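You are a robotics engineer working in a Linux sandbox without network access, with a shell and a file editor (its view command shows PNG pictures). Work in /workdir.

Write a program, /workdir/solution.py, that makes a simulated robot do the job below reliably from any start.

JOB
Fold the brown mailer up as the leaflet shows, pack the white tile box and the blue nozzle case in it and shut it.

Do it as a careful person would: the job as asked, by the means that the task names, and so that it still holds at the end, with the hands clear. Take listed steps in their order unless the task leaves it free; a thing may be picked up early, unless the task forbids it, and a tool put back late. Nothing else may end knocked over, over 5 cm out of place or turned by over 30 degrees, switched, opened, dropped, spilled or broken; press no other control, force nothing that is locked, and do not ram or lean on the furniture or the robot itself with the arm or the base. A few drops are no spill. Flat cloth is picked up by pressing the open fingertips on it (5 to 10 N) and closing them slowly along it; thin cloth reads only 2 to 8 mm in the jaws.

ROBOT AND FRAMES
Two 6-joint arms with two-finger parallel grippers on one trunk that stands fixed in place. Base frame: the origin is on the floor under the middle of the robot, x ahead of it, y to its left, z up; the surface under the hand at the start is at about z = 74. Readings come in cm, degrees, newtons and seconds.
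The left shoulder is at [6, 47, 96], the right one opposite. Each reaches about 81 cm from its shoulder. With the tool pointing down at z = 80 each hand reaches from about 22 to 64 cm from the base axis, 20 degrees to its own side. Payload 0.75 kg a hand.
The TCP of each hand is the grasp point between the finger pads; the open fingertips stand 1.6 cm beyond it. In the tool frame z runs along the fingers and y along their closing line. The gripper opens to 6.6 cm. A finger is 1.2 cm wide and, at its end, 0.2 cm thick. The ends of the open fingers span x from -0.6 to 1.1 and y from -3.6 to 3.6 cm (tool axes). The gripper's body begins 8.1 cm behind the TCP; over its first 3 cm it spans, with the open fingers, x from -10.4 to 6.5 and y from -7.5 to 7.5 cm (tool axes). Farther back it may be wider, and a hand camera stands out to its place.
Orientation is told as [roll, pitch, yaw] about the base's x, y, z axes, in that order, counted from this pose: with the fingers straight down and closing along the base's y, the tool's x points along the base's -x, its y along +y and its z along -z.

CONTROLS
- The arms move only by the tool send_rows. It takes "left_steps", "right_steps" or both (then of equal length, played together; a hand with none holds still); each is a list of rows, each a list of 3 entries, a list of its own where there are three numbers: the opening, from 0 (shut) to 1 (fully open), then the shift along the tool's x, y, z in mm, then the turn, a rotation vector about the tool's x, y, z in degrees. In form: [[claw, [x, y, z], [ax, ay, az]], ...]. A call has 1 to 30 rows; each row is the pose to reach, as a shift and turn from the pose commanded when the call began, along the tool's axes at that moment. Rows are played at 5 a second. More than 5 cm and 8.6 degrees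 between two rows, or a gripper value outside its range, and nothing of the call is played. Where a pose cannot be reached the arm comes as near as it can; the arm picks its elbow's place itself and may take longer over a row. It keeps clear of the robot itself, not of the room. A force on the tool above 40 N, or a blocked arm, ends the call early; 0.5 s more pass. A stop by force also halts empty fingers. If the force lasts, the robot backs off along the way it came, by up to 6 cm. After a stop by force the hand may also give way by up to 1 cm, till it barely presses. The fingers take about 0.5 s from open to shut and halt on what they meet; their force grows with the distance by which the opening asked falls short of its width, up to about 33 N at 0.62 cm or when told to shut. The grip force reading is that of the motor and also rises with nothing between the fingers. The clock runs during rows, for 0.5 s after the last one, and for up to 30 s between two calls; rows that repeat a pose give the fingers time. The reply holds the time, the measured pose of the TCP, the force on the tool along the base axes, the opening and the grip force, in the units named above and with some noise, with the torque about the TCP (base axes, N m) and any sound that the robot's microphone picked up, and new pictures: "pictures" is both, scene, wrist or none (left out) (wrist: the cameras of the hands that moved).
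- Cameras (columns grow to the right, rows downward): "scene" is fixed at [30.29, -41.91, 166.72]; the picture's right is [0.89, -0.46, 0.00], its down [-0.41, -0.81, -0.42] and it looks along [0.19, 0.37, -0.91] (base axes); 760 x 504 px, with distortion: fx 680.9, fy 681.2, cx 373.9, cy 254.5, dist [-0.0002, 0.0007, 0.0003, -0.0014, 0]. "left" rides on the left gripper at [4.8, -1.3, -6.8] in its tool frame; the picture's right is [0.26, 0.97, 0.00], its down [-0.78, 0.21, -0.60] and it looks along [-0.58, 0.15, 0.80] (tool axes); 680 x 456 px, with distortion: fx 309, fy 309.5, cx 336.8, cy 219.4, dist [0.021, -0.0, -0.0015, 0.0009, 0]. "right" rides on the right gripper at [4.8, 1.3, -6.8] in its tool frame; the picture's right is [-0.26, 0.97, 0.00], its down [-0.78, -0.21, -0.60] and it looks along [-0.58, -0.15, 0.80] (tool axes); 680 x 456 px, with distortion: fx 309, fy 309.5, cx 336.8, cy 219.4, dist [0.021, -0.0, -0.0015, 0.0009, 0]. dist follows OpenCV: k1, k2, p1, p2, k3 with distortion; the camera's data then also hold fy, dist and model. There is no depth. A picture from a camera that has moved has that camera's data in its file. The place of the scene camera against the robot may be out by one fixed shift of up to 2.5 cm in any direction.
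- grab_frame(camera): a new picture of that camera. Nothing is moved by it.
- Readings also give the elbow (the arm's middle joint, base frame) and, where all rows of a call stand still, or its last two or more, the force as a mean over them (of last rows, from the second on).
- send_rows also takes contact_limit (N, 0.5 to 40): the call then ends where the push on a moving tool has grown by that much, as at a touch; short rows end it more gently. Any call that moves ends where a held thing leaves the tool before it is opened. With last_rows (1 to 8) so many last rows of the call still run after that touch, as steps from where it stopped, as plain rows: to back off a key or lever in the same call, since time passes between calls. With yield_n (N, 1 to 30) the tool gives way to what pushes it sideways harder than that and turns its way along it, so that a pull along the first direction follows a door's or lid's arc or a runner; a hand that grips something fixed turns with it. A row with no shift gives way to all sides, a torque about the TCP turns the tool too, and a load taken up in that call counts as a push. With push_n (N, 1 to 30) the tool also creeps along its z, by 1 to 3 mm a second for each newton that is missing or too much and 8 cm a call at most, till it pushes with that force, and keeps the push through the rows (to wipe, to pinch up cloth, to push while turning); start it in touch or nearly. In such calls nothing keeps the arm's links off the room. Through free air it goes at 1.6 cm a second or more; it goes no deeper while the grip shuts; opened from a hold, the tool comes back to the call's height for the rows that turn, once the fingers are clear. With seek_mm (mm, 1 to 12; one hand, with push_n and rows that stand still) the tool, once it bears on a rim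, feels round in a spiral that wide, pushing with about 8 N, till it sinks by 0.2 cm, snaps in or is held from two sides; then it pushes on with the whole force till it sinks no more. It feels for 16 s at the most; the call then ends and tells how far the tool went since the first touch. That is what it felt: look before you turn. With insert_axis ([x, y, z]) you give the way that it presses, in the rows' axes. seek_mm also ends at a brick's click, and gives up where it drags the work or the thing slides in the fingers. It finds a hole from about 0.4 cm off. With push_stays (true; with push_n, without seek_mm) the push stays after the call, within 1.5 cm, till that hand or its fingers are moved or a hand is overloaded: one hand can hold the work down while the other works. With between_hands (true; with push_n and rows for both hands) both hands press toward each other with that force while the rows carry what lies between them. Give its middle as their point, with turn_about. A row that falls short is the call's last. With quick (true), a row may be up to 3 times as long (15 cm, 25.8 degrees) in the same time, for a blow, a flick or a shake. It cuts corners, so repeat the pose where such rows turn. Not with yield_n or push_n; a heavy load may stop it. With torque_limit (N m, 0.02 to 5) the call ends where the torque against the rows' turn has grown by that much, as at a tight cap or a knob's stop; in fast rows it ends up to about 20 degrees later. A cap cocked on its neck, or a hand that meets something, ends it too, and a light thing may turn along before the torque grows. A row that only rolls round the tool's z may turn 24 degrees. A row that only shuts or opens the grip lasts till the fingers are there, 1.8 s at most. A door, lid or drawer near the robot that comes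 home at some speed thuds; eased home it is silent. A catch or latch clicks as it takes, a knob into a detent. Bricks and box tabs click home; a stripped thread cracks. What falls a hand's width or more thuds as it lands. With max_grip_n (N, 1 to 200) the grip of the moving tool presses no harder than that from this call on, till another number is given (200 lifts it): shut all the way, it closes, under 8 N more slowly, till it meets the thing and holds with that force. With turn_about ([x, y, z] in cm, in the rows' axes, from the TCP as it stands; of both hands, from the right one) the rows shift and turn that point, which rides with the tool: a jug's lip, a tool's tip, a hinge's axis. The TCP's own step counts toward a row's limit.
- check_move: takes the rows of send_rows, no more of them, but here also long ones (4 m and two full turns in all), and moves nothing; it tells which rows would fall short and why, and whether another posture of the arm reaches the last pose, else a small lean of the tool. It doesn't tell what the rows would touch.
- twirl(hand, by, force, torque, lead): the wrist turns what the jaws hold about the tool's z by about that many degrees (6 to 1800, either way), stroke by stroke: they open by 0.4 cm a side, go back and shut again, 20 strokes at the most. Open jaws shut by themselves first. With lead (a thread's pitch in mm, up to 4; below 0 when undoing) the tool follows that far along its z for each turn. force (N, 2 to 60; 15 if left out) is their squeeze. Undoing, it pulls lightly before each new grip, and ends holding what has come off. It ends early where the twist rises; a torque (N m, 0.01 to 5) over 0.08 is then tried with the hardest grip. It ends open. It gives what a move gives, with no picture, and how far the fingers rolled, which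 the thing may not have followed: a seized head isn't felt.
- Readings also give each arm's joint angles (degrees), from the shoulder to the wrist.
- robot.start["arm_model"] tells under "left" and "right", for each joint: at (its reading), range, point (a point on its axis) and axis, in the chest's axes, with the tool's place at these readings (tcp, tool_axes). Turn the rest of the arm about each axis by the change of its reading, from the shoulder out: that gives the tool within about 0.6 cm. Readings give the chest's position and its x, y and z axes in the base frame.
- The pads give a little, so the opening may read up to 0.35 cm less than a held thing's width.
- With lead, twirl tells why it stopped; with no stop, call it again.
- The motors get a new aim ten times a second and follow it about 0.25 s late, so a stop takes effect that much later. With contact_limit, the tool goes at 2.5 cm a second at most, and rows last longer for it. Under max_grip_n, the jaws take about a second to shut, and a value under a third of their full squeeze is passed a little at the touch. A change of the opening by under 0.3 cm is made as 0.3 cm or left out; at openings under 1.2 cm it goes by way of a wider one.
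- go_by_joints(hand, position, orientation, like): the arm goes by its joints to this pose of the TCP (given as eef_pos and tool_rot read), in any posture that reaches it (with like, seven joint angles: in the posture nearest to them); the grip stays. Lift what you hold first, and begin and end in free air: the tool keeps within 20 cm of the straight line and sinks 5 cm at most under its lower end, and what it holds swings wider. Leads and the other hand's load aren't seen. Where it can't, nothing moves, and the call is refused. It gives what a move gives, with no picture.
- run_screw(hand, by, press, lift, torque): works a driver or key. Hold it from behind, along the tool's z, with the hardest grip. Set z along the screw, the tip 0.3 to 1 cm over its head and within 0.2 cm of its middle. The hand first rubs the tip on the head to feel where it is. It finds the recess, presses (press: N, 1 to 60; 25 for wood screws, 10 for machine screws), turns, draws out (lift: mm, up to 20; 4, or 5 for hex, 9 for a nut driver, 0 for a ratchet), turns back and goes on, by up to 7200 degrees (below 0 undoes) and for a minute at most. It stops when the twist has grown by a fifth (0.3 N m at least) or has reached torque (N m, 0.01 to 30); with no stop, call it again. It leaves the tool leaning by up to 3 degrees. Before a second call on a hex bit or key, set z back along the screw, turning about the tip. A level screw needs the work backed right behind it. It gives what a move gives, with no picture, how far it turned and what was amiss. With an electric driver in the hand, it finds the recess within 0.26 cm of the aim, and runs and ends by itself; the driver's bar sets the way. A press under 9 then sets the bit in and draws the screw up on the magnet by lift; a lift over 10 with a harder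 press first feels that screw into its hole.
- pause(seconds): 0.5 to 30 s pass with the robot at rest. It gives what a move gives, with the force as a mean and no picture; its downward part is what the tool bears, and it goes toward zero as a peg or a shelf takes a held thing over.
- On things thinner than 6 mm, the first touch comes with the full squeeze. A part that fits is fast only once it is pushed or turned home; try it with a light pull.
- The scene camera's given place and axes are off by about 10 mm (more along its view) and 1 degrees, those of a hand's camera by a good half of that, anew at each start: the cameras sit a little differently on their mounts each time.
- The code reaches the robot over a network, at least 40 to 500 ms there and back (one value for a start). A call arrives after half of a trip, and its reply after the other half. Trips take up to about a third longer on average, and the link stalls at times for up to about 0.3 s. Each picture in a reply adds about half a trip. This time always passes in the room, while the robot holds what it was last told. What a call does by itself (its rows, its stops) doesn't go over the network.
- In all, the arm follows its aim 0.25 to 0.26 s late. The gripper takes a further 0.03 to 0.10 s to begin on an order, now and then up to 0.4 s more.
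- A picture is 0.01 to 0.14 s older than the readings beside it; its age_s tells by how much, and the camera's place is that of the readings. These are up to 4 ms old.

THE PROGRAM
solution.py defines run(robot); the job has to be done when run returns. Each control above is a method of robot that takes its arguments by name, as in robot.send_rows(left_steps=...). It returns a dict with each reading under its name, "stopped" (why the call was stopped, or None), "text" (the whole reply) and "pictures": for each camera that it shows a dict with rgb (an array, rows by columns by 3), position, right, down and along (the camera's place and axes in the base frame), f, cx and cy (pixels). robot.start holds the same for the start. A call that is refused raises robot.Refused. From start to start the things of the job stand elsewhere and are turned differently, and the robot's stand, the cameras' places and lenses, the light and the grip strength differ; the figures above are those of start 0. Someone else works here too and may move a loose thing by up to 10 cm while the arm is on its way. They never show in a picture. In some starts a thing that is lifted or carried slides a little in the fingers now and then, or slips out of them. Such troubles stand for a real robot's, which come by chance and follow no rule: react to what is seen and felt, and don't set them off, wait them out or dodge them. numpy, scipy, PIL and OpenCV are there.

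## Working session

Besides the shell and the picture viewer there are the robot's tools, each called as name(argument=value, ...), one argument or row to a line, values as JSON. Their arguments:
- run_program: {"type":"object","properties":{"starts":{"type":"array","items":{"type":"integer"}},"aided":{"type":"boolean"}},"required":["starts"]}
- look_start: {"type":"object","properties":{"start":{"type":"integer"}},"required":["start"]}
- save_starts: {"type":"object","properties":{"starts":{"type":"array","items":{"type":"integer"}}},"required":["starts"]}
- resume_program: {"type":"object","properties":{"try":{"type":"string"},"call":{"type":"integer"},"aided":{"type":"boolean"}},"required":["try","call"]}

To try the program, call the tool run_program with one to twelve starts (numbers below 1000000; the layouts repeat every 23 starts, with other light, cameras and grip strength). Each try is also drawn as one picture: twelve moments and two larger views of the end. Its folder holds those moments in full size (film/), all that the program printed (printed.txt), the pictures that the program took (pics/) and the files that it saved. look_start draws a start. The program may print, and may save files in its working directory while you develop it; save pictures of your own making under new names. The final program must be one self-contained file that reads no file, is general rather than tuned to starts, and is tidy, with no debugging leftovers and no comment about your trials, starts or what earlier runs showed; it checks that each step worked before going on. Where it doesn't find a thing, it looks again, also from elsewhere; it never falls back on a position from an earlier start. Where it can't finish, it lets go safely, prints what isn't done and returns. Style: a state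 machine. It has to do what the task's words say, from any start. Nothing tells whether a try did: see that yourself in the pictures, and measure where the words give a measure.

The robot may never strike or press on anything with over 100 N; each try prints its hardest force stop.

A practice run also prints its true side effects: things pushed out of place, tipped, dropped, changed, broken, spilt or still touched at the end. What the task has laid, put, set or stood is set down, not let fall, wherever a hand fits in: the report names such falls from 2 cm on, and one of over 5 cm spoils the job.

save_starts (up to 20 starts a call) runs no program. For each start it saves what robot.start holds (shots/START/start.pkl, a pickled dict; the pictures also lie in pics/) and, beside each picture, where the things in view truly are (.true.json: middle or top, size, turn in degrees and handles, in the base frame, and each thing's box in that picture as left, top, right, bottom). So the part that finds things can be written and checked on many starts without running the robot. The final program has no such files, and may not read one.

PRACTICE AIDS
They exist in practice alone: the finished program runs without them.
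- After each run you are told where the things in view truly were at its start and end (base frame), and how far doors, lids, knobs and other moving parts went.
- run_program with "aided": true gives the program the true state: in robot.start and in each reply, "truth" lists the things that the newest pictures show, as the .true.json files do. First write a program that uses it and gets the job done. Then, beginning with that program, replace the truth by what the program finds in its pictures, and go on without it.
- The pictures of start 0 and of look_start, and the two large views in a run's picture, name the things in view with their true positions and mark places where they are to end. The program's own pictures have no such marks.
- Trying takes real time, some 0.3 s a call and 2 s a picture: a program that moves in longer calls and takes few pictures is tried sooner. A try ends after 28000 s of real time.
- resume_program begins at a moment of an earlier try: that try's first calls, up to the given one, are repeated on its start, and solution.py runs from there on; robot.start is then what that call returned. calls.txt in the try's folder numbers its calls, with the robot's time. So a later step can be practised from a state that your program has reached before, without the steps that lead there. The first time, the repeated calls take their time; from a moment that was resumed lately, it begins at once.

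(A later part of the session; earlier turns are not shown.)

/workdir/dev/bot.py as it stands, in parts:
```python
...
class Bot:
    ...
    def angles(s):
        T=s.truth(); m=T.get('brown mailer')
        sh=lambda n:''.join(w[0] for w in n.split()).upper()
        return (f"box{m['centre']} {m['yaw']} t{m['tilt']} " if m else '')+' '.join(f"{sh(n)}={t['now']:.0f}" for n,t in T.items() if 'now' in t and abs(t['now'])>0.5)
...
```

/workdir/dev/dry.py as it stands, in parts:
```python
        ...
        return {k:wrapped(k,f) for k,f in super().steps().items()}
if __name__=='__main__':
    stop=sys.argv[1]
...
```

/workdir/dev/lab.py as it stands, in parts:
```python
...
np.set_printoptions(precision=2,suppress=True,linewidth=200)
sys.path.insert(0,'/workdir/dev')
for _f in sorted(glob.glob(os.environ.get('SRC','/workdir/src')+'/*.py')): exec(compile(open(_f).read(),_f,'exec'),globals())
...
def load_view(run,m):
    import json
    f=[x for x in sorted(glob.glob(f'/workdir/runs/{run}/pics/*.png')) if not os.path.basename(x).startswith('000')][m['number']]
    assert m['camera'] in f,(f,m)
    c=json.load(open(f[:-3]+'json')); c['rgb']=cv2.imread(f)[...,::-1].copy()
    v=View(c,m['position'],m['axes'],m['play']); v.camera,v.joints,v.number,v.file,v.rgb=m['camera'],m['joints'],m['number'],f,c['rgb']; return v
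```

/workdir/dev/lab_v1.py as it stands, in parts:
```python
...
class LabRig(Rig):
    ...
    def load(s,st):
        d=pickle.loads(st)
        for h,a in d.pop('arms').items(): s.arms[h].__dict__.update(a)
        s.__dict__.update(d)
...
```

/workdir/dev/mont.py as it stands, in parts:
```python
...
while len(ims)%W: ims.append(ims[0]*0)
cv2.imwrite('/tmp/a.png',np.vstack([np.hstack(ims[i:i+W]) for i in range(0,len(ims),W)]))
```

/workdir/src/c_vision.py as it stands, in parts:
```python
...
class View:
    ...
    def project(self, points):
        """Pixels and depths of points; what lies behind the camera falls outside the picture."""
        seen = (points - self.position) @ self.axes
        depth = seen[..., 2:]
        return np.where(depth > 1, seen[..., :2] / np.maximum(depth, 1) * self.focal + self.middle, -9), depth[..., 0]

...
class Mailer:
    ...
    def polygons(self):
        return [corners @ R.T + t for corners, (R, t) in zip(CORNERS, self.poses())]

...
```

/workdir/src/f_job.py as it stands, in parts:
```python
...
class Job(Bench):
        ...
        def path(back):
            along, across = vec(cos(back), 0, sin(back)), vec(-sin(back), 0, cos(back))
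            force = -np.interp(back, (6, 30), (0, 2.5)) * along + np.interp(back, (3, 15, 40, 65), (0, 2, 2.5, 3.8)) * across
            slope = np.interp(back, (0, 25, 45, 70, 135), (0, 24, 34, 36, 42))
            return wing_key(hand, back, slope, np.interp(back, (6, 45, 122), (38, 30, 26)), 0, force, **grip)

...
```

```bash
cd /workdir; awk '/^== FRONT #113/,/^== BACK/' runs/050_start11/out.txt | cut -c1-200;  awk '/^== SQUARE #233/,/^== RIGHT_SIDE #284/' runs/050_start11/out.txt | cut -c1-230
```

```text
== FRONT #113 186s 
 #114 196s raise_front:241 |l[0.8 0.9 3.6] d[-0.   0.4 -0.4] F[-2  2  3] w0.0 |r[-7.3 -8.1  5.4] d[ 0.2 -0.1  0.4] F[ 6 10 -6] w6.59 |err[-0.3 -0.1] 0 
LOOK #115 p51 raise_front:242  err[-0.3 -0.1] 0 mis[0]  (0.1s)
 #116 198s press_base:140<raise_front:246 |l[0.8 0.9 2.9] d[-0.   0.4 -0.3] F[0 0 4] w0.0 |err[-0.3 -0.1] 0 
 #117 200s press_base:141<raise_front:246 |l[0.7 0.8 0.2] d[-0.1  0.3 -0. ] F[-3  0 27] w0.0 |err[-0.3  0.1] 0 
 #118 202s pry:279<raise_front:250 |r[-7.8 -5.2  1.8] d[0.2 0.  0.5] F[-4 -7  4] w6.59 |err[-0.3  0.1] 0 
 #119 208s pry:280<raise_front:250 |l[0.6 1.  0.2] d[-0.2  0.5 -0. ] F[ 2  7 27] w0.0 |r[-6.5 -5.1  3.6] d[0.2 0.1 0.2] F[-12  -1  -8] w6.59 |err[-0.4 -0.1] -2 F=28
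 #120 210s pry:286<raise_front:250 |l[0.6 1.  0.2] d[-0.2  0.5 -0.1] F[-10  11  34] w0.0 |r[-7.5 -5.4  3.7] d[ 0.3 -0.1  0.3] F[ 5  9 -7] w6.59 |err[-0.5 -0.1] -2 F=9
LOOK #122 p52 raise_front:252 r err[-0.3  0. ] -0 mis[0, 0] F=8/9 (0.3s)
 #123 213s pry:279<raise_front:254 |r[-7.3 -5.   1.8] d[ 0.4 -0.1  0.6] F[-5 -7  4] w6.59 |err[-0.3  0. ] -0 F=8
  !! 124 ['stopped in row 20 (left hand): the force on the tool passed its limit at 40 N (the readings are from after the stop); the commanded pose is now the measured one']
 #124 218s pry:280<raise_front:254 |l[0.5 1.  0.3] d[-0.1  0.5  0. ] F[ 2 -2  0] w0.0 |r[-7.1 -4.6  1.2] d[-3.7  0.2 -4. ] F[ 0  1 -1] w6.59 |err[-0.4  0. ] -1 F=11
TROUBLE a move was cut short (stopped in row 20 (left hand): the force on the tool passed its limit at 40 N (the readings are from after the stop); the commanded pose is now the measured one) at ['<la
Could not fold the front wall up: a move was cut short (stopped in row 20 (left hand): the force on the tool passed its limit at 40 N (the readings are from after the stop); the commanded pose is now 
 #125 220s withdraw:194<let_go:92 |l[0.5 0.9 0.3] d[ 0. -0. -0.] F[ 4 -5  6] w1.01 |err[-0.4  0. ] -1 F=11
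 #126 222s withdraw:195<let_go:92 |l[ 0.6  3.5 12. ] d[ 0.1  0.3 -0. ] F[ 0 -1 -8] w1.01 |err[-0.3 -0.1] -1 F=11
 #127 224s withdraw:194<let_go:92 |r[-6.9 -4.8  1.2] d[ 0.2 -0.2  0. ] F[-1  0 -6] w6.59 |err[-0.5  0. ] -1 F=11
 #128 226s withdraw:195<let_go:92 |r[-7.7 -6.8 12.3] d[ 0.4 -0.1  0.3] F[ 0  1 -8] w6.59 |err[-0.6  0. ] -1 F=11
 #129 231s inspect:123<let_go:98 |l[ 3.  14.1 19. ] d[-0.   0.1  0. ] F[ 0 -2 -7] w6.59 |r[  3.1 -14.6  19.1] d[ 0.1 -0.5  0. ] F[-11  -5   0] w6.59 |err[-0.6  0. ] -1 F=11?
LOOK #132 p54 inspect:124<let_go:98 lr err[-0.3  0. ] 0 mis[0, 1, 1] F=11 (0.5s)
== FRONT #132 231s F=11?
 #133 239s raise_front:241 |l[0.5 0.6 3.8] d[-0.3  0.1 -0.2] F[0 0 3] w0.0 |r[-7.4 -8.1  6.4] d[ 0.1 -0.1  0.3] F[ 7 10 -6] w6.59 |err[-0.3  0. ] 0 F=11
LOOK #134 p57 raise_front:242  err[-0.3  0.1] 0 mis[0] F=9/11 (0.1s)
 #135 240s press_base:140<raise_front:246 |l[0.6 0.6 3.1] d[-0.2  0.1 -0.2] F[ 0 -1  4] w0.0 |err[-0.3  0.1] 0 F=11
 #136 243s press_base:141<raise_front:246 |l[0.4 0.7 0.2] d[-0.4  0.2 -0. ] F[ 1 -4 26] w0.0 |err[-0.3  0.1] 0 F=10
 #137 244s pry:279<raise_front:254 |r[-7.6 -4.8  1.7] d[0.2 0.  0.4] F[-5 -6  4] w6.59 |err[-0.3  0.1] 0 F=10
 #138 251s pry:280<raise_front:254 |l[0.2 0.8 0.2] d[-0.6  0.3 -0. ] F[ 3  2 27] w0.0 |r[-4.2 -5.1  4.3] d[-0.8 -0.3 -0.7] F[-5  2 -6] w6.59 |err[-0.1 -0. ] -1 F=60
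 #139 255s pry:280<raise_front:254 |l[0.2 0.8 0.2] d[-0.6  0.3 -0. ] F[ 1  3 28] w0.0 |r[-3.2 -5.5  5. ] d[ 0.2 -0.7 -0. ] F[-9 -5  2] w3.63 |err[-0.1 -0. ] -1 F=89
 #140 257s raise_front:256 |l[0.2 0.8 0.2] d[-0.6  0.3 -0. ] F[-1 -1 29] w0.0 |r[-5.1 -4.7  4.1] d[-0.4  0.1  0.2] F[-8 -8  2] w1.52 |err[-0.1 -0. ] -1 F=79
 #141 259s pinch:134<pinch_wall:154 |r[-5.  -4.7  4.1] d[-0.3  0.1  0.2] F[-6 -6  2] w0.23 |err[-0.1 -0. ] -1 F=86
 #142 260s pinch_wall:155<raise_front:257 |r[-4.9 -4.7  4.1] d[-0.3  0.1  0.2] F[-6 -3 14] w0.23 |err[-0.1 -0. ] -1 F=88
 #143 263s raise_front:258 |l[0.6 5.9 7. ] d[-0.2  0.4 -0.2] F[ 8 -9 -7] w0.0 |err[-0.1 -0. ] -1 F=88
== BACK #143 263s F=88
== SQUARE #233 454s rBE=58 rFE=77 lW=17 B=54 F=90 L=-44?
 #234 457s take_wing:296<square_back:481 |l[11.3 14.7 10.1] d[-0.1  0.1 -0.1] F[ 2 -1  3] w4.02 |err[-0.3 -0.1] -1 rBE=58 rFE=77 lW=17 B=54 F=90 L=-44?
 #235 460s take_wing:297<square_back:481 |l[11.8  8.8  6.3] d[ 0.  -0.2 -0.1] F[-5  4  2] w1.29 |err[-0.3 -0.1] -1 rBE=58 rFE=77 lW=17 B=54 F=90 L=-44
 #236 462s pinch:134<take_wing:298 |l[11.7  8.7  6.3] d[ 0.  -0.1 -0.3] F[ 3 -1  0] w0.2 |err[-0.3 -0.1] -1 rBE=58 rFE=77 lW=23 B=55 F=90 L=-44
 #237 463s square_back:482 |r[-4.6 -5.1  3.6] d[ 0.1 -0.6 -0.2] F[ 1  0 19] w0.2 |err[-0.3 -0.1] -1 rBE=58 rFE=77 lW=24 B=55 F=90 L=-44
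 #238 465s square_back:487 |l[10.8  8.7  7.2] d[-0.1  0.1 -0.2] F[10 -4 -8] w0.2 |r[-4.6 -5.1  3.6] d[ 0.1 -0.7 -0.2] F[-5 -2 18] w0.2 |err[-0.3 -0.1] -1 rBE=58 rFE=77 lW=24 B=62 F=90 L=-43
 #239 466s square_back:487 |l[9.7 8.8 7.7] d[-0.3  0.1 -0.1] F[ 9 -4 -9] w0.2 |r[-4.6 -5.2  3.6] d[ 0.1 -0.7 -0.2] F[-2  3 19] w0.2 |err[-0.3 -0.1] -1 rBE=58 rFE=77 lW=24 B=73 F=90 L=-54
 #240 468s square_back:487 |l[9.3 8.9 7.9] d[-0.   0.3 -0.1] F[14 -4 -8] w0.2 |r[-4.6 -5.1  3.6] d[ 0.1 -0.7 -0.2] F[-7 -3 18] w0.2 |err[-0.2 -0.2] -1 tilt1 rBE=58 rFE=77 lW=24 B=74 F=91 L=-54
 #241 470s square_back:487 |l[9.  9.1 8. ] d[ 0.2  0.5 -0. ] F[14 -3 -5] w0.2 |r[-4.7 -5.1  3.6] d[ 0.1 -0.7 -0.2] F[-10  -7  18] w0.2 |err[ 0.  -0.2] -2 tilt1 rBE=58 rFE=77 lW=24 B=74 F=91 L=-54
 #242 471s square_back:487 |l[8.5 9.5 8.1] d[ 0.3  0.8 -0. ] F[15 -3 -5] w0.2 |r[-4.7 -5.1  3.6] d[ 0.  -0.7 -0.2] F[-4  1 22] w0.2 |err[ 0.2 -0.3] -4 tilt1 rBE=58 rFE=77 lW=23 B=74 F=91 L=-54
 #243 473s square_back:487 |l[8.1 9.7 8.1] d[0.4 1.  0. ] F[16 -2 -4] w0.2 |r[-4.7 -5.2  3.6] d[ 0.  -0.7 -0.2] F[-10  -3  20] w0.2 |err[ 0.3 -0.4] -5 tilt1 rBE=58 rFE=77 lW=23 B=74 F=91 L=-53
 #244 474s square_back:487 |l[8.  9.7 8.2] d[0.3 1.1 0. ] F[17  1 -3] w0.2 |r[-4.7 -5.2  3.6] d[ 0.  -0.7 -0.2] F[-9  1 23] w0.2 |err[ 0.3 -0.4] -5 tilt1 rBE=58 rFE=77 lW=23 B=75 F=91 L=-52
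 #245 477s square_back:491 |l[6.8 8.7 9.4] d[-0.2  0.   0. ] F[ 6 -4 -8] w2.69 |r[-4.7 -5.2  3.6] d[ 0.  -0.7 -0.2] F[-1 -1 16] w0.2 |err[ 0.  -0.2] -3 tilt2 lI=98 rBE=58 lP=81 rFE=77 lW=20 B=75 F=91 L=-38
 #246 479s square_back:492 |l[ 5.  13.3 10.5] d[-0.1 -0.2  0.1] F[ 6 -5 -9] w2.69 |err[ 0.  -0.2] -3 tilt2 lI=100 rBE=58 lP=80 rFE=77 lW=17 B=76 F=91 L=-38?
 #247 482s inspect:123<square_back:494 |l[ 3.  14.  19.2] d[-0.  -0.1  0.2] F[ 1 -1 -6] w6.59 |err[ 0.  -0.2] -3 tilt1 lI=101 rBE=58 lP=78 rFE=77 lW=17 B=76 F=90 L=-38?
LOOK #249 p70 inspect:124<square_back:494 l err[-0.2  0. ] -0 tilt1 mis[0, 0] F=90/90 B=76/76 L=-39 lW=16/17 lP=90/78! lI=90/102! rFE=77/77 rBE=61/58 (0.5s)
TROUBLE it has sprung back at ['<lambda>:60', 'square_back:495', 'require:25']
Could not set the back wall upright: it has sprung back.
 #250 486s withdraw:194<let_go:92 |l[ 4.  13.5 20.2] d[ 0.1 -0.1  1. ] F[ 5 -3 -6] w6.59 |err[-0.2  0. ] -0 tilt1 lI=102 rBE=58 lP=77 rFE=77 lW=17 B=77 F=90 L=-38?
 #251 487s withdraw:195<let_go:92 |l[ 4.3 13.9 20.9] d[ 0.1 -0.   1. ] F[ 0  0 -6] w6.59 |err[-0.2  0. ] -0 tilt1 lI=102 rBE=58 lP=77 rFE=77 lW=17 B=88 F=90 L=-38?
 #252 488s withdraw:194<let_go:92 |r[-4.9 -6.2  2.3] d[-0.2 -1.  -1.3] F[0 0 4] w1.21 |err[0.4 1.9] -3 lI=102 rBE=58 lP=77 rFE=75 lW=17 B=88 F=90 L=-41
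 #253 491s withdraw:195<let_go:92 |r[-5.  -8.2 10.5] d[-0.1 -1.1 -1.5] F[ 1  1 -8] w1.17 |err[0.4 1.9] -3 lI=102 rBE=58 lP=77 rFE=75 lW=17 B=88 F=90 L=-41
 #254 496s inspect:123<let_go:98 |l[ 3.  14.  19.9] d[ 0.1 -0.1  0.9] F[10 -7 -1] w6.59 |r[  2.6 -15.2  17.2] d[-0.3 -1.1 -1.9] F[-13  -4   0] w6.55 |err[0.4 1.9] -3 lI=102? rBE=58 lP=77 rFE=75 lW=17 B=88? F=90? L=-41
LOOK #257 p72 inspect:124<let_go:98 lr err[-0.2 -0.1] 0 mis[0, 9, 33] F=91 B=88 L=-42/-41 lW=16/17 lP=90/77! lI=90 rFE=88/75! rBE=59/58 (2.3s)
== SQUARE #257 496s lI=102? rBE=58 lP=77 rFE=75 lW=17 B=88? F=90? L=-41
 #258 504s take_wall:165<square_back:476 |r[-5.1 -5.9  7.9] d[-0.5 -1.1 -1.8] F[ 9  8 -5] w3.35 |err[-0.2 -0.1] 0 lI=102? rBE=58 lP=77 rFE=75 lW=17 B=88 F=90 L=-41
LOOK #259 p75 take_wall:166<square_back:476  err[-0.3 -0. ] 0 mis[0] F=91/90 B=88/88 L=-42/-41 lW=15/17 lP=90/77! lI=90 rFE=88/75! rBE=59/58 (0.1s)
 #260 508s take_wall:168<square_back:476 |r[-5.4 -5.9  2. ] d[-0.8 -1.1 -1.9] F[0 0 3] w1.36 |err[0.2 0.6] 3 lI=102 rBE=58 lP=77? rFE=58 lW=17 B=88 F=90 L=-42
 #261 510s pinch:134<pinch_wall:154 |r[-5.4 -6.   2. ] d[-0.8 -1.2 -1.9] F[1 0 4] w0.2 |err[0.2 0.5] 2 lI=102 rBE=58 lP=77? rFE=29 lW=17 B=88 F=90 L=-42
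 #262 512s pinch_wall:155<take_wall:169 |r[-5.5 -6.   2. ] d[-0.8 -1.2 -1.9] F[-1  1 14] w0.2 |err[0.3 0.5] 1 lI=102 rBE=58 lP=77? rFE=29 lW=17 B=88 F=90 L=-42
 #263 513s take_wall:173<square_back:476 |r[-5.5 -6.1  2. ] d[-0.8 -1.3 -1.9] F[-3 -2  4] w0.2 |err[0.4 0.5] 1 lI=102 rBE=58 lP=77? rFE=28 lW=17 B=88 F=90 L=-42
 #264 515s take_wall:175<square_back:476 |r[-4.9 -2.9  1.9] d[-0.3 -1.4 -1.9] F[-3 -4 13] w0.2 |err[-0.7 -2. ] 11 lI=102 rBE=58 lP=77? rFE=25 lW=17 B=88 F=90 L=-42
LOOK #265 p76 take_wall:177<square_back:476  err[-0.2  0. ] 0 mis[0] F=90/90 B=89/88 L=-43/-42 lW=15/17 lP=90 lI=90/102! rFE=88/26! rBE=59/58 (0.1s)
== RIGHT_SIDE #265 515s lI=102 rBE=58 lP=77? rFE=26 lW=17 B=88 F=90 L=-42
 #266 520s take_wall:165<fold_side:419 |l[-4.5  5.  10.5] d[0.2 0.2 0.8] F[ 1 -1  4] w3.28 |err[-0.2  0. ] -1 lI=102 rBE=58 lP=77 rFE=26 lW=17 B=88 F=90 L=-42?
LOOK #267 p77 take_wall:166<fold_side:419  err[-0.2 -0. ] -1 mis[0] F=90/90 B=89/88 L=-43 lW=15/17 lP=90/77! lI=90/102! rFE=88/26! rBE=59/58 (0.1s)
 #268 524s take_wall:168<fold_side:419 |l[-4.4  4.9  4.5] d[0.3 0.1 0.6] F[ 2 -2  4] w1.29 |err[-0.2 -0. ] -1 lI=102 rBE=58 lP=77 rFE=26 lW=17? B=88 F=90 L=-42?
 #269 526s pinch:134<pinch_wall:154 |l[-4.5  4.8  4.5] d[0.2 0.  0.6] F[-5  5  4] w0.23 |err[-0.2 -0. ] 0 lI=102 rBE=58 lP=77 rFE=27 lW=17? B=88 F=90 L=-42?
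 #270 527s pinch_wall:155<take_wall:169 |l[-4.5  4.8  4.4] d[0.1 0.  0.6] F[-3 -1 12] w0.23 |err[-0.2 -0. ] 0 lI=102 rBE=58 lP=77 rFE=28 lW=17? B=88 F=90 L=-42?
 #271 529s leave_wall:182<pinch_wall:157 |r[-4.7 -5.5  2. ] d[-0.1 -1.2 -1.8] F[1 1 1] w2.57 |err[-0.2 -0. ] 0 tilt1 lI=102 rBE=58 lP=77 rFE=48 lW=17 B=88 F=90 L=-42?
 #272 531s leave_wall:183<pinch_wall:157 |r[ -4.5 -10.9   8.7] d[-0.  -1.3 -1.4] F[ 7 10 -4] w2.57 |err[-0.2 -0. ] 0 tilt1 lI=102 rBE=58 lP=77 rFE=48 lW=17? B=88 F=90 L=-42?
 #273 534s fold_side:425 |r[ -0.4 -24.2   5.8] d[-0.9 -1.2 -1.2] F[2 1 4] w0.0 |err[-0.3 -0. ] 0 tilt1 lI=102 rBE=58? lP=77 rFE=48 lW=17 B=88 F=90 L=-42
 #274 536s fold_side:426 |r[ -0.4 -24.2   0.1] d[-0.8 -1.2 -0.6] F[-10 -10  26] w0.0 |err[-0.3 -0. ] 0 tilt1 lI=102 rBE=58? lP=77 rFE=48? lW=17 B=88 F=90 L=-42
 #275 538s slip_under:356<fold_side:427 |l[-4.3  5.5  4.9] d[0.4 0.2 0.6] F[ 8 -9 -6] w0.23 |err[-0.5 -0.1] 0 tilt8 lI=102 rBE=58? lP=77 rFE=48? lW=17 B=88 F=90 L=-42
  !! 276 ['stopped in row 3 (right hand): the force on the tool passed its limit at 49 N (the readings are from after the stop); the commanded pose is now the measured one']
 #276 540s slip_under:357<fold_side:427 |r[ -0.4 -24.2   0.2] d[-0.8 -5.  -0.5] F[ 0 -2  5] w0.0 |err[-0.6 -0.2] 0 tilt8 lI=102 rBE=58? lP=77 rFE=48? lW=17 B=88 F=90 L=-42
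TROUBLE a move was cut short (stopped in row 3 (right hand): the force on the tool passed its limit at 49 N (the readings are from after the stop); the commanded pose is now the measured one) at ['<lambda>:61', 'fold_side:427', 's
Could not fold and lock the right side wall: a move was cut short (stopped in row 3 (right hand): the force on the tool passed its limit at 49 N (the readings are from after the stop); the commanded pose is now the measured one).
 #277 541s withdraw:194<let_go:92 |r[ -0.4 -23.9   0.5] d[-0.   0.3  0.3] F[-6 -1  9] w0.9 |err[-0.6 -0.2] 0 tilt8 lI=102 rBE=58? lP=77 rFE=48? lW=17 B=88 F=90 L=-42
 #278 544s withdraw:195<let_go:92 |r[ -0.3 -28.5  12.1] d[ 0.  -0.2  0.1] F[ 0  1 -7] w1.01 |err[-0.6 -0.2] 0 tilt8 lI=102 rBE=58 lP=77 rFE=48 lW=17 B=88 F=90 L=-42
 #279 546s withdraw:194<let_go:92 |l[-4.1  5.5  4.9] d[ 0.2 -0.1  0. ] F[ 8 -8 -5] w1.25 |err[-0.7 -0.5] -1 lI=102 rBE=58 lP=77 rFE=48 lW=17 B=88 F=90 L=-43
 #280 548s withdraw:195<let_go:92 |l[-4.3  8.4 12.2] d[ 0.  -0.   0.2] F[ 0 -1 -7] w1.25 |err[-0.7 -0.5] -1 lI=102 rBE=58? lP=77 rFE=48? lW=17 B=88 F=90 L=-43
 #281 552s inspect:123<let_go:98 |l[ 3.1 14.1 18.9] d[ 0.1  0.1 -0.1] F[-12   5  -1] w6.59 |r[  3.  -14.4  18.9] d[ 0.  -0.3 -0.1] F[-9 -5 -1] w6.55 |err[-0.7 -0.5] -1 lI=102 rBE=58 lP=77 rFE=48 lW=17 B=88? F=90? L=-43
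LOOK #284 p78 inspect:124<let_go:98 lr err[-0.2  0. ] -0 mis[0, 2, 66] F=90 B=89 L=-44/-43 lW=17/17 lP=90/77! lI=90/102! rFE=70/48! rBE=63/58 (2.2s)
== RIGHT_SIDE #284 552s lI=102 rBE=58 lP=77 rFE=48 lW=17 B=88? F=90? L=-43
```

```bash
cd /workdir; awk '/^== FRONT #84/,/^== BACK/' runs/050_start0/out.txt | grep -v "withdraw\|^Could" | cut -c1-170; grep -B8 -A3 "42 \['stopped" runs/050_start0/out.txt | cut -c1-150; for s in 0 11; do grep "seat:\|latch:" runs/050_start$s/out.txt | head -22 | sed -E 's/ (r[FB]E|lW|L|F)=[0-9-]+\??//g' | cut -c1-170; done
```

```text
== FRONT #84 133s 
 #85 142s raise_front:241 |l[0.8 0.9 3.5] d[-0.   0.4 -0.5] F[0 0 4] w0.0 |r[-7.5 -8.   5.1] d[-0.  -0.   0.1] F[ 6 10 -6] w6.59 |err[-0.4 -0. ] -0 
LOOK #86 p41 raise_front:242  err[-0.4 -0. ] -0 mis[0]  (0.1s)
 #87 144s press_base:140<raise_front:246 |l[0.8 0.9 3. ] d[-0.   0.4 -0.3] F[ 1 -1  5] w0.0 |err[-0.4 -0. ] -0 
 #88 146s press_base:141<raise_front:246 |l[0.8 0.9 0.3] d[0.  0.4 0. ] F[-4  3 28] w0.0 |err[-0.5  0.1] -0 
 #89 147s pry:279<raise_front:250 |r[-7.9 -5.3  1.2] d[ 0.1 -0.1 -0.1] F[-5 -7  4] w6.59 |err[-0.5  0.1] -0 
 #90 153s pry:280<raise_front:250 |l[0.5 1.  0.3] d[-0.3  0.5 -0. ] F[ 8  2 32] w0.0 |r[-3.4 -6.8  3.6] d[ 3.3 -1.6  0.2] F[ 0  0 -9] w6.59 |err[-0.6 -0. ] -2 
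 #91 155s pry:286<raise_front:250 |l[0.6 1.  0.3] d[-0.2  0.5 -0. ] F[-1  1 37] w0.0 |r[-7.7 -5.5  3.2] d[ 0.1 -0.3 -0.1] F[ 7 11 -6] w6.59 |err[-0.6 -0. ] -2 
LOOK #93 p42 raise_front:252 r err[-0.4 -0.1] 0 mis[0, 0] F=-0/0 (0.2s)
 #94 157s pry:279<raise_front:250 |r[-7.8 -5.5  1.4] d[ 0.2 -0.3  0.2] F[-2 -2  4] w6.59 |err[-0.4  0. ] 0 
  !! 95 ['stopped in row 10 (right hand): the force on the tool passed its limit at 40 N (the readings are from after the stop); the commanded pose is now the measured on
 #95 160s pry:280<raise_front:250 |l[0.4 1.  0.3] d[-0.2  0.5  0. ] F[-2  3  2] w0.0 |r[-7.9 -5.4  0.7] d[-1.2 -0.2 -2.7] F[0 2 0] w6.59 |err[-0.4  0. ] 0 
TROUBLE a move was cut short (stopped in row 10 (right hand): the force on the tool passed its limit at 40 N (the readings are from after the stop); the commanded pose is
 #100 172s inspect:123<let_go:98 |l[ 3.1 14.3 18.6] d[ 0.1  0.1 -0.3] F[ 2 -2 -5] w6.59 |r[  2.9 -14.3  19. ] d[ 0.  -0.3 -0.1] F[-12  -7  -2] w6.59 |err[-0.4 -0.1] 0 
LOOK #103 p44 inspect:124<let_go:98 lr err[-0.4 -0. ] 0 mis[0, 1, 1] F=-0 (0.5s)
== FRONT #103 172s 
 #104 179s raise_front:241 |l[0.9 0.4 4. ] d[ 0.1 -0.1 -0. ] F[-8 11  3] w0.0 |r[-7.5 -8.1  5. ] d[-0.  -0.1  0. ] F[ 7  9 -7] w6.59 |err[-0.4 -0. ] 0 
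LOOK #105 p47 raise_front:242  err[-0.4 -0. ] 0 mis[0] F=0/0 (0.1s)
 #106 181s press_base:140<raise_front:246 |l[0.9 0.4 3.1] d[ 0.1 -0.1 -0.2] F[-8 11  4] w0.0 |err[-0.4 -0. ] 0 
 #107 183s press_base:141<raise_front:246 |l[0.9 0.4 0.3] d[ 0.1 -0.1 -0. ] F[-3  1 22] w0.0 |err[-0.4 -0. ] 0 
 #108 184s pry:279<raise_front:250 |r[-8.  -5.3  1.4] d[ 0.  -0.   0.1] F[-6 -7  5] w6.59 |err[-0.4 -0. ] 0 
 #109 190s pry:280<raise_front:250 |l[0.5 0.6 0.3] d[-0.3  0.1  0. ] F[ 4  5 25] w0.0 |r[-3.7 -6.7  3.8] d[ 3.  -1.5  0.4] F[-1  0 -8] w6.59 |err[-0.5 -0.1] -3 
 #110 192s pry:286<raise_front:250 |l[0.5 0.6 0.3] d[-0.3  0.1 -0. ] F[ 2 -2 30] w0.0 |r[-7.7 -5.4  3.5] d[ 0.1 -0.2  0.1] F[ 7  9 -6] w6.59 |err[-0.5 -0.1] -3 
LOOK #112 p48 raise_front:252 r err[-0.4 -0. ] -1 mis[0, 0] F=-0/0 (0.2s)
 #113 194s pry:279<raise_front:250 |r[-8.  -5.5  1.2] d[ 0.1 -0.3  0. ] F[-4 -6  5] w6.59 |err[-0.4 -0. ] -1 
 #114 200s pry:280<raise_front:250 |l[0.4 0.5 0.3] d[-0.3  0.1  0. ] F[ 7  5 27] w0.0 |r[-3.5 -6.8  3.9] d[ 3.2 -1.6  0.5] F[-1  0 -8] w6.59 |err[-0.5 -0. ] -2 
 #115 202s pry:286<raise_front:250 |l[0.4 0.4 0.3] d[-0.3  0.1 -0. ] F[ 0  0 32] w0.0 |r[-7.8 -5.3  3.4] d[ 0.  -0.1  0. ] F[ 7  9 -7] w6.59 |err[-0.5 -0. ] -2 
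LOOK #117 p50 raise_front:252 r err[-0.4 -0. ] -0 mis[0, 0] F=0/0 (0.3s)
 #118 204s pry:279<raise_front:250 |r[-8.1 -5.4  1.2] d[-0.1 -0.2  0. ] F[-6 -5  5] w6.59 |err[-0.4 -0. ] -0 
 #119 210s pry:280<raise_front:250 |l[0.2 0.5 0.3] d[-0.4  0.1  0. ] F[ 9  0 27] w0.0 |r[-3.7 -6.8  3.8] d[ 2.9 -1.5  0.4] F[ 0 -1 -9] w6.59 |err[-0.6 -0.1] -1 
 #120 212s pry:286<raise_front:250 |l[0.2 0.4 0.3] d[-0.4  0.1 -0. ] F[-3  6 32] w0.0 |r[-7.9 -5.4  3.5] d[-0.1 -0.2  0.1] F[ 8  9 -7] w6.59 |err[-0.6 -0. ] -1 
LOOK #122 p52 raise_front:252 r err[-0.4  0. ] -0 mis[0, 0] F=1/2 (0.2s)
 #123 215s pry:279<raise_front:250 |r[-8.1 -5.4  1.2] d[-0.1 -0.2 -0. ] F[-5 -5  4] w6.59 |err[-0.4  0. ] -0 
 #124 221s pry:280<raise_front:250 |l[0.1 0.4 0.3] d[-0.4  0.1 -0. ] F[ 4  9 25] w0.0 |r[-6.8 -5.3  3.1] d[-0.1 -0.1 -0.2] F[-12   0  -9] w6.59 |err[-0.4 -0.1] -1 F=24
 #125 223s pry:286<raise_front:250 |l[0.1 0.4 0.3] d[-0.4  0.1 -0. ] F[ 1 -3 29] w0.0 |r[-7.8 -5.3  3.4] d[ 0. -0.  0.] F[ 8  9 -8] w6.59 |err[-0.5  0. ] -1 F=7
LOOK #127 p54 raise_front:252 r err[-0.4 -0. ] -0 mis[0, 0] F=6/7 (0.2s)
 #128 225s pry:279<raise_front:254 |r[-7.9 -4.9  1.4] d[-0.1  0.   0.2] F[-6 -7  5] w6.59 |err[-0.4 -0. ] -0 F=7
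 #129 232s pry:280<raise_front:254 |l[-0.   0.4  0.3] d[-0.4  0.1 -0. ] F[-1 10 28] w0.0 |r[-5.6 -4.8  4.1] d[-2.2  0.1 -1.3] F[-9  1 -5] w6.59 |err[-0.3 -0. ] -0 F=45
 #130 235s pry:280<raise_front:254 |l[-0.   0.4  0.3] d[-0.4  0.1 -0. ] F[-1  7 28] w0.0 |r[-3.3 -5.6  5.1] d[ 0.2 -0.7 -0.3] F[-11  -7   5] w3.49 |err[-0.3 -0. ] -0 F=87
 #131 237s raise_front:256 |l[-0.   0.4  0.3] d[-0.4  0.1 -0. ] F[-3  5 29] w0.0 |r[-5.3 -4.7  3.8] d[-0.5  0.1 -0. ] F[-11  -8   3] w1.37 |err[-0.3 -0. ] -0 F=76
 #132 239s pinch:134<pinch_wall:154 |r[-4.9 -4.7  3.9] d[-0.1  0.1  0. ] F[-6 -4  0] w0.22 |err[-0.4 -0. ] -0 F=86
 #133 241s pinch_wall:155<raise_front:257 |r[-4.8 -4.6  3.8] d[-0.2  0.2  0. ] F[-5 -1 12] w0.18 |err[-0.4 -0. ] -0 F=88
 #134 243s raise_front:258 |l[0.4 5.5 7. ] d[ 0.1  0.1 -0.3] F[  8 -11  -6] w0.0 |err[-0.4 -0. ] -0 F=88
== BACK #134 243s F=88
SPOT #34 p17-17 pick:253<park:164 tile box [43.46 11.78 74.  ] 116 err[-0.34 -0.22] -0
 #35 58s pick:259<park:164 |l[ 1.1 29.3  3.9] d[-0.2 -0.2  0.3] F[ 2 -2  5] w6.59 |err[-0.5 -0.2] 0 
 #36 60s pick:261<park:164 |l[ 1.1 29.5  3.5] d[-0.2  0.  -0.1] F[-12   8   2] w6.59 |err[-0.5 -0.2] 0 
 #37 61s pick:261<park:164 |l[ 1.4 29.5  3.5] d[ 0.1 -0.1 -0.1] F[-10   6   2] w6.59 |err[-0.5 -0.2] 0 
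 #38 62s pick:261<park:164 |l[ 1.3 29.5  3.3] d[-0.   0.  -0.3] F[14 -9 -5] w6.59 |err[-0.5 -0.2] 0 
SPOT #39 p18-18 pick:253<park:164 tile box [43.43 11.81 74.  ] 116 err[-0.37 -0.19] -0
 #40 64s pick:259<park:164 |l[ 1.2 29.5  0.3] d[-0.1 -0.1 -0.2] F[ 0 -1  4] w6.59 |err[-0.5 -0.2] 0 
 #41 67s pick:265<park:164 |l[ 1.2 29.5  0.2] d[-0.1 -0.  -0.3] F[-7  6  5] w4.43 |err[-0.5 -0.2] 0 
  !! 42 ['stopped in row 8 (left hand): the held thing left the tool; the commanded pose is now the measured one']
 #42 70s park:173<make_room:158 |l[ 4.  36.8  2.8] d[ -5.5 -14.3  -0.3] F[ 8 -5  0] w2.09 |err[-0.5 -0.2] 0 
TROUBLE a move was cut short (stopped in row 8 (left hand): the held thing left the tool; the commanded pose is now the measured one) at ['make_room:1
Could not make room for the folding: a move was cut short (stopped in row 8 (left hand): the held thing left the tool; the commanded pose is now the m
 #212 395s rock:454<latch:456 |l[0.5 7.7 3. ] d[ 0.  -0.2  0.1] F[-11  11   5] w0.86 |err[-0.   0.3] -2 lFE=89 B=53 lI=109 lP=71 lO=90 lBE=89
 #213 396s rock:454<latch:460 |l[0.6 7.8 2.9] d[ 0.2 -0.1  0. ] F[-5  5  3] w1.94 |err[-0.   0.3] -2 lFE=89 B=53 lI=109 lP=70 lO=90 lBE=89
 #214 398s rock:454<latch:460 |l[0.5 7.6 2.7] d[ 0.  -0.  -0.2] F[ 11 -13  -6] w2.27 |err[-0.   0.3] -2 lFE=89 B=53 lI=99 lP=68 lO=89 lBE=89
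 #215 399s rock:454<latch:460 |l[0.4 7.6 2.7] d[-0.  -0.  -0.2] F[ 12 -14   0] w1.22 |err[-0.   0.3] -2 lFE=89 B=53 lI=106 lP=70 lO=90 lBE=89
 #216 401s rock:454<latch:460 |l[0.4 7.8 2.7] d[-0.   0.2 -0.2] F[-7  8  3] w0.9 |err[-0.   0.2] -2 lFE=89 B=53 lI=109 lP=72 lO=90 lBE=89
 #217 403s rock:454<latch:460 |l[0.4 7.9 2.7] d[-0.  -0.  -0.2] F[-10  11   0] w0.86 |err[-0.   0.2] -2 lFE=90 B=53 lI=104 lP=76 lO=90 lBE=90
 #218 404s rock:454<latch:460 |l[0.7 8.1 2.7] d[ 0.3  0.2 -0.2] F[ 12 -13  -6] w1.94 |err[-0.   0.2] -2 lFE=89 B=53 lI=104 lP=76 lO=90 lBE=89
 #219 406s rock:454<latch:460 |l[0.6 7.9 2.7] d[ 0.2  0.3 -0.2] F[ 12 -10  -6] w2.27 |err[-0.   0.2] -2 lFE=89 B=53 lI=104 lP=76 lO=90 lBE=89
 #220 408s rock:454<latch:460 |l[0.6 7.7 2.8] d[ 0.1  0.1 -0.1] F[ 13 -12  -1] w1.22 |err[-0.   0.1] -2 lFE=89 B=53 lI=103 lP=77 lO=90 lBE=89
 #221 410s rock:454<latch:460 |l[0.5 7.9 2.7] d[ 0.1  0.3 -0.2] F[-11  13   3] w0.9 |err[-0.   0.1] -2 lFE=89 B=53 lI=100 lP=81 lO=90 lBE=89
 #222 411s rock:454<latch:460 |l[0.6 8.  2.7] d[ 0.1  0.1 -0.2] F[-10  11   1] w0.86 |err[-0.   0.1] -2 lFE=90 B=53 lI=98 lP=83 lO=90 lBE=90
 #223 413s latch:461<fold_side:438 |l[0.7 8.1 2.6] d[ 0.2  0.1 -0.3] F[ 12 -13  -5] w2.95 |err[-0.   0.1] -2 lFE=89 B=53 lI=98 lP=82 lO=90 lBE=89
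 #224 414s latch:462<fold_side:438 |l[0.6 8.1 9.1] d[ 0.2  0.1 -0.3] F[ 0  0 -7] w2.95 |err[-0.   0.1] -2 lFE=89 B=53 lI=98 lP=82 lO=90 lBE=89
 #228 421s seat:468<fold_side:443 |l[ 0.5  7.8 10.1] d[ 0.  -0.  -0.2] F[ 11 -12  -3] w0.0 |err[-0.3 -0. ] -0 lFE=89 B=53 lI=98 lP=82 lO=90 lBE=89
 #229 422s seat:469<fold_side:443 |l[0.5 7.9 7.1] d[ 0.1  0.  -0.1] F[ 2 -2  5] w0.0 |err[-0.3 -0. ] -0 lFE=89 B=53 lI=98 lP=82 lO=90 lBE=89
 #230 423s seat:470<fold_side:443 |l[0.5 8.1 7. ] d[ 0.   0.2 -0.2] F[ 10 -12  -5] w0.0 |err[-0.3 -0. ] -0 lFE=89 B=53 lI=98 lP=82 lO=90 lBE=89
 #231 424s seat:470<fold_side:443 |l[0.4 8.  7.1] d[-0.   0.1 -0.1] F[-1 -1 -7] w0.0 |err[-0.3 -0. ] -0 lFE=89 B=53 lI=98 lP=82 lO=90 lBE=89
 #232 425s seat:470<fold_side:443 |l[0.5 7.9 7.3] d[0. 0. 0.] F[-1  0 -7] w0.0 |err[-0.3 -0. ] -0 lFE=89 B=53 lI=98 lP=82 lO=90 lBE=89
 #233 427s seat:471<fold_side:443 |l[0.7 7.8 6.4] d[ 0.3 -0.1  0. ] F[ 5 -6 18] w0.0 |err[-0.3 -0. ] -0 lFE=89 B=53 lI=96 lP=83 lO=90 lBE=89
 #234 429s seat:472<fold_side:443 |l[ 0.5  7.9 11.2] d[ 0.1  0.1 -0.1] F[ 0  0 -8] w0.0 |err[-0.3 -0. ] -0 lFE=89 B=53 lI=95 lP=84 lO=90 lBE=89
 #304 561s rock:454<latch:456 |r[ 0.4 -8.8  2.3] d[-0.1 -0.9 -0.6] F[ -8 -15   1] w0.11 |err[-0.5 -0.4] 0 rP=32 B=88? lI=102 lP=77
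 #305 562s rock:454<latch:460 |r[ 0.3 -8.3  2.6] d[-0.2 -0.4 -0.3] F[ -8 -11   2] w2.02 |err[-0.5 -0.4] 0 rP=32 B=88? lI=102 lP=77
 #218 426s rock:454<latch:456 |l[0.3 7.4 3.2] d[-0.1 -0.5  0.3] F[-6  6  1] w1.72 |err[-0.3  0.3] -2 lI=74 lP=90 lBE=89 lO=89 B=54 lFE=89
 #219 428s rock:454<latch:460 |l[0.3 7.7 3.2] d[-0.1  0.1  0.3] F[ 5 -8  2] w1.05 |err[-0.3  0.2] -2 lI=111 lP=68 lBE=89 lO=90 B=54 lFE=89
 #220 430s rock:454<latch:460 |l[0.3 7.5 3.4] d[-0.1 -0.1  0.5] F[  8 -11   0] w1.44 |err[-0.3  0.2] -2 lI=121 lP=49 lBE=90 lO=90 B=54 lFE=90
 #221 432s rock:454<latch:460 |l[0.4 7.8 3.2] d[-0.1  0.2  0.3] F[-6  8  9] w0.9 |err[-0.3  0.2] -2 lI=108 lP=72 lBE=89 lO=90 B=54 lFE=89
 #222 434s rock:454<latch:460 |l[0.4 7.8 3.1] d[-0.  -0.1  0.2] F[-8 11  4] w0.86 |err[-0.3  0.2] -2 lI=99 lP=81 lBE=90 lO=90 B=54 lFE=90
 #223 436s latch:461<fold_side:438 |l[0.6 8.2 2.7] d[ 0.2  0.2 -0.2] F[ 10 -13  -5] w2.96 |err[-0.3  0.2] -2 lI=99 lP=80 lBE=89 lO=90 B=54 lFE=89
 #224 438s latch:462<fold_side:438 |l[0.7 8.  9.4] d[0.2 0.  0. ] F[ 4 -5 -5] w2.96 |err[-0.3  0.2] -2 lI=99 lP=80 lBE=89 lO=90 B=54 lFE=89
 #228 446s seat:468<fold_side:443 |l[ 0.3  8.  10.3] d[-0.1  0.1 -0.1] F[ 1 -1  4] w0.0 |err[-0.2 -0.1] -1 lI=99 lP=80 lBE=89 lO=90 B=54 lFE=89
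 #229 447s seat:469<fold_side:443 |l[0.3 8.  7.2] d[-0.1  0.1 -0. ] F[ 1 -2  5] w0.0 |err[-0.2 -0.1] -1 lI=99 lP=80 lBE=89 lO=90 B=54 lFE=89
 #230 449s seat:470<fold_side:443 |l[0.5 7.8 7.2] d[ 0.1 -0.1 -0. ] F[-6  7  2] w0.0 |err[-0.2 -0.1] -1 lI=99 lP=80 lBE=89 lO=90 B=54 lFE=89
 #231 450s seat:470<fold_side:443 |l[0.5 7.9 7.2] d[ 0.   0.  -0.1] F[-6  7 -1] w0.0 |err[-0.2 -0.1] -1 lI=99 lP=80 lBE=89 lO=90 B=54 lFE=89
 #232 452s seat:471<fold_side:443 |l[0.6 7.9 6.3] d[ 0.1  0.  -0. ] F[ 3 -8 15] w0.0 |err[-0.2 -0.1] -1 lI=91 lP=88 lBE=89 lO=89 B=54 lFE=89
 #233 454s seat:472<fold_side:443 |l[ 0.5  8.  11.4] d[0.1 0.2 0.1] F[ 1 -1 -8] w0.0 |err[-0.2 -0.1] -1 lI=91 lP=88 lBE=89 lO=90 B=54 lFE=89
 #303 596s rock:454<latch:456 |r[ 0.6 -8.3  2.5] d[ 0.2 -0.4 -0.4] F[ -8 -11   0] w0.08 |err[-0.5 -0.5] -1 rP=31 lI=102 lP=77 B=89?
 #304 598s rock:454<latch:460 |r[ 0.8 -8.2  2.7] d[ 0.3 -0.3 -0.2] F[ -8 -10   2] w1.99 |err[-0.5 -0.5] -1 rP=31 lI=102 lP=77 B=89?
 #305 600s rock:454<latch:460 |r[ 0.9 -8.2  2.5] d[ 0.4 -0.6 -0.4] F[ 9 11 -7] w2.3 |err[-0.5 -0.4] -1 rP=31 lI=102 lP=77 B=89?
 #306 602s rock:454<latch:460 |r[ 0.8 -8.2  2.5] d[ 0.3 -0.6 -0.4] F[ 3  4 -6] w0.08 |err[-0.7 -0.5] -2 rP=31 lI=102 lP=77 B=89?
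 #307 603s rock:454<latch:460 |r[ 0.8 -8.   2.8] d[ 0.4 -0.4 -0.1] F[ -8 -10   2] w0.04 |err[-0.7 -0.5] -2 rP=31 lI=102 lP=77 B=89?
 #308 605s rock:454<latch:460 |r[ 0.9 -8.3  2.8] d[ 0.5 -0.4 -0.1] F[ -8 -11   2] w0.04 |err[-0.7 -0.5] -2 rP=31 lI=102 lP=77 B=89?
 #309 607s rock:454<latch:460 |r[ 1.  -8.6  2.4] d[ 0.5 -0.7 -0.5] F[ 9 12 -6] w1.95 |err[-0.7 -0.5] -2 rP=31 lI=102 lP=77 B=89?
 #310 609s rock:454<latch:460 |r[ 0.8 -8.3  2.4] d[ 0.4 -0.7 -0.5] F[ 9 11 -6] w2.26 |err[-0.7 -0.5] -2 rP=31 lI=102 lP=77 B=89?
 #311 610s rock:454<latch:460 |r[ 0.9 -8.3  2.4] d[ 0.4 -0.7 -0.5] F[ 6  9 -7] w0.0 |err[-0.7 -0.5] -2 rP=31 lI=102 lP=77 B=89?
```

```bash
cd /workdir; ls runs/050_start0/pics | head -5; cat > dev/ov.py <<'EOF'
"""overlay: ov.py run n [n...]: the looks at these calls, seen (red) and truth (green)"""
import sys; sys.path.insert(0,'/workdir/dev')
from lab import *
print=builtins.print
def true_mailer(r):
    m=copy.deepcopy(r['seen']); m.angles.update(r['A']); return m
def draw(v,ms,w=500):
    lens=np.vstack([np.c_[np.diag(v.focal),v.middle],EZ]); im=cv2.resize(v.rgb[...,::-1],None,fx=2,fy=2)
    for e in v.edges: cv2.circle(im,tuple(np.round(2*e).astype(int)),1,(255,255,0),-1)
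    for m,c in ms:
        for P in m.polygons():
            px,d=v.project(P)
            if d.min()>1: cv2.polylines(im,[np.round(2*px).astype(np.int32)],True,c,1,cv2.LINE_AA)
    if v.camera=='scene':
        c=np.round(2*v.project(ms[0][0].origin+vec(5,0,3))[0]).astype(int); im=cv2.getRectSubPix(im,(600,400),(float(c[0]),float(c[1])))
    else: im=cv2.rotate(im,cv2.ROTATE_180)
    return cv2.resize(im,(w,w*2//3),interpolation=cv2.INTER_AREA)
if __name__=='__main__':
    ims=[]
    for a in sys.argv[1:]:
        if 'start' in a: run=a; R=pickle.load(open(f'/workdir/runs/{run}/records.pkl','rb')); continue
        r=[r for r in R if r['n']==int(a) and r['kind']=='look'][0]
        for m in r['views']:
            im=draw(load_view(run,m),[(r['seen'],(0,0,255))],int(os.environ.get('W',500))); cv2.putText(im,f"{run} #{a} {m['camera']}",(3,14),0,.45,(0,255,255),1); ims.append(im)
    n=1500//ims[0].shape[1]
    while len(ims)%n: ims.append(ims[0]*0)
    cv2.imwrite('/tmp/a.png',np.vstack([np.hstack(ims[i:i+n]) for i in range(0,len(ims),n)]))
EOF
python3 dev/ov.py 050_start11 170 257 204 050_start0 250 227
```

```text
000_left.json
000_left.png
000_right.json
000_right.png
000_scene.json
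```

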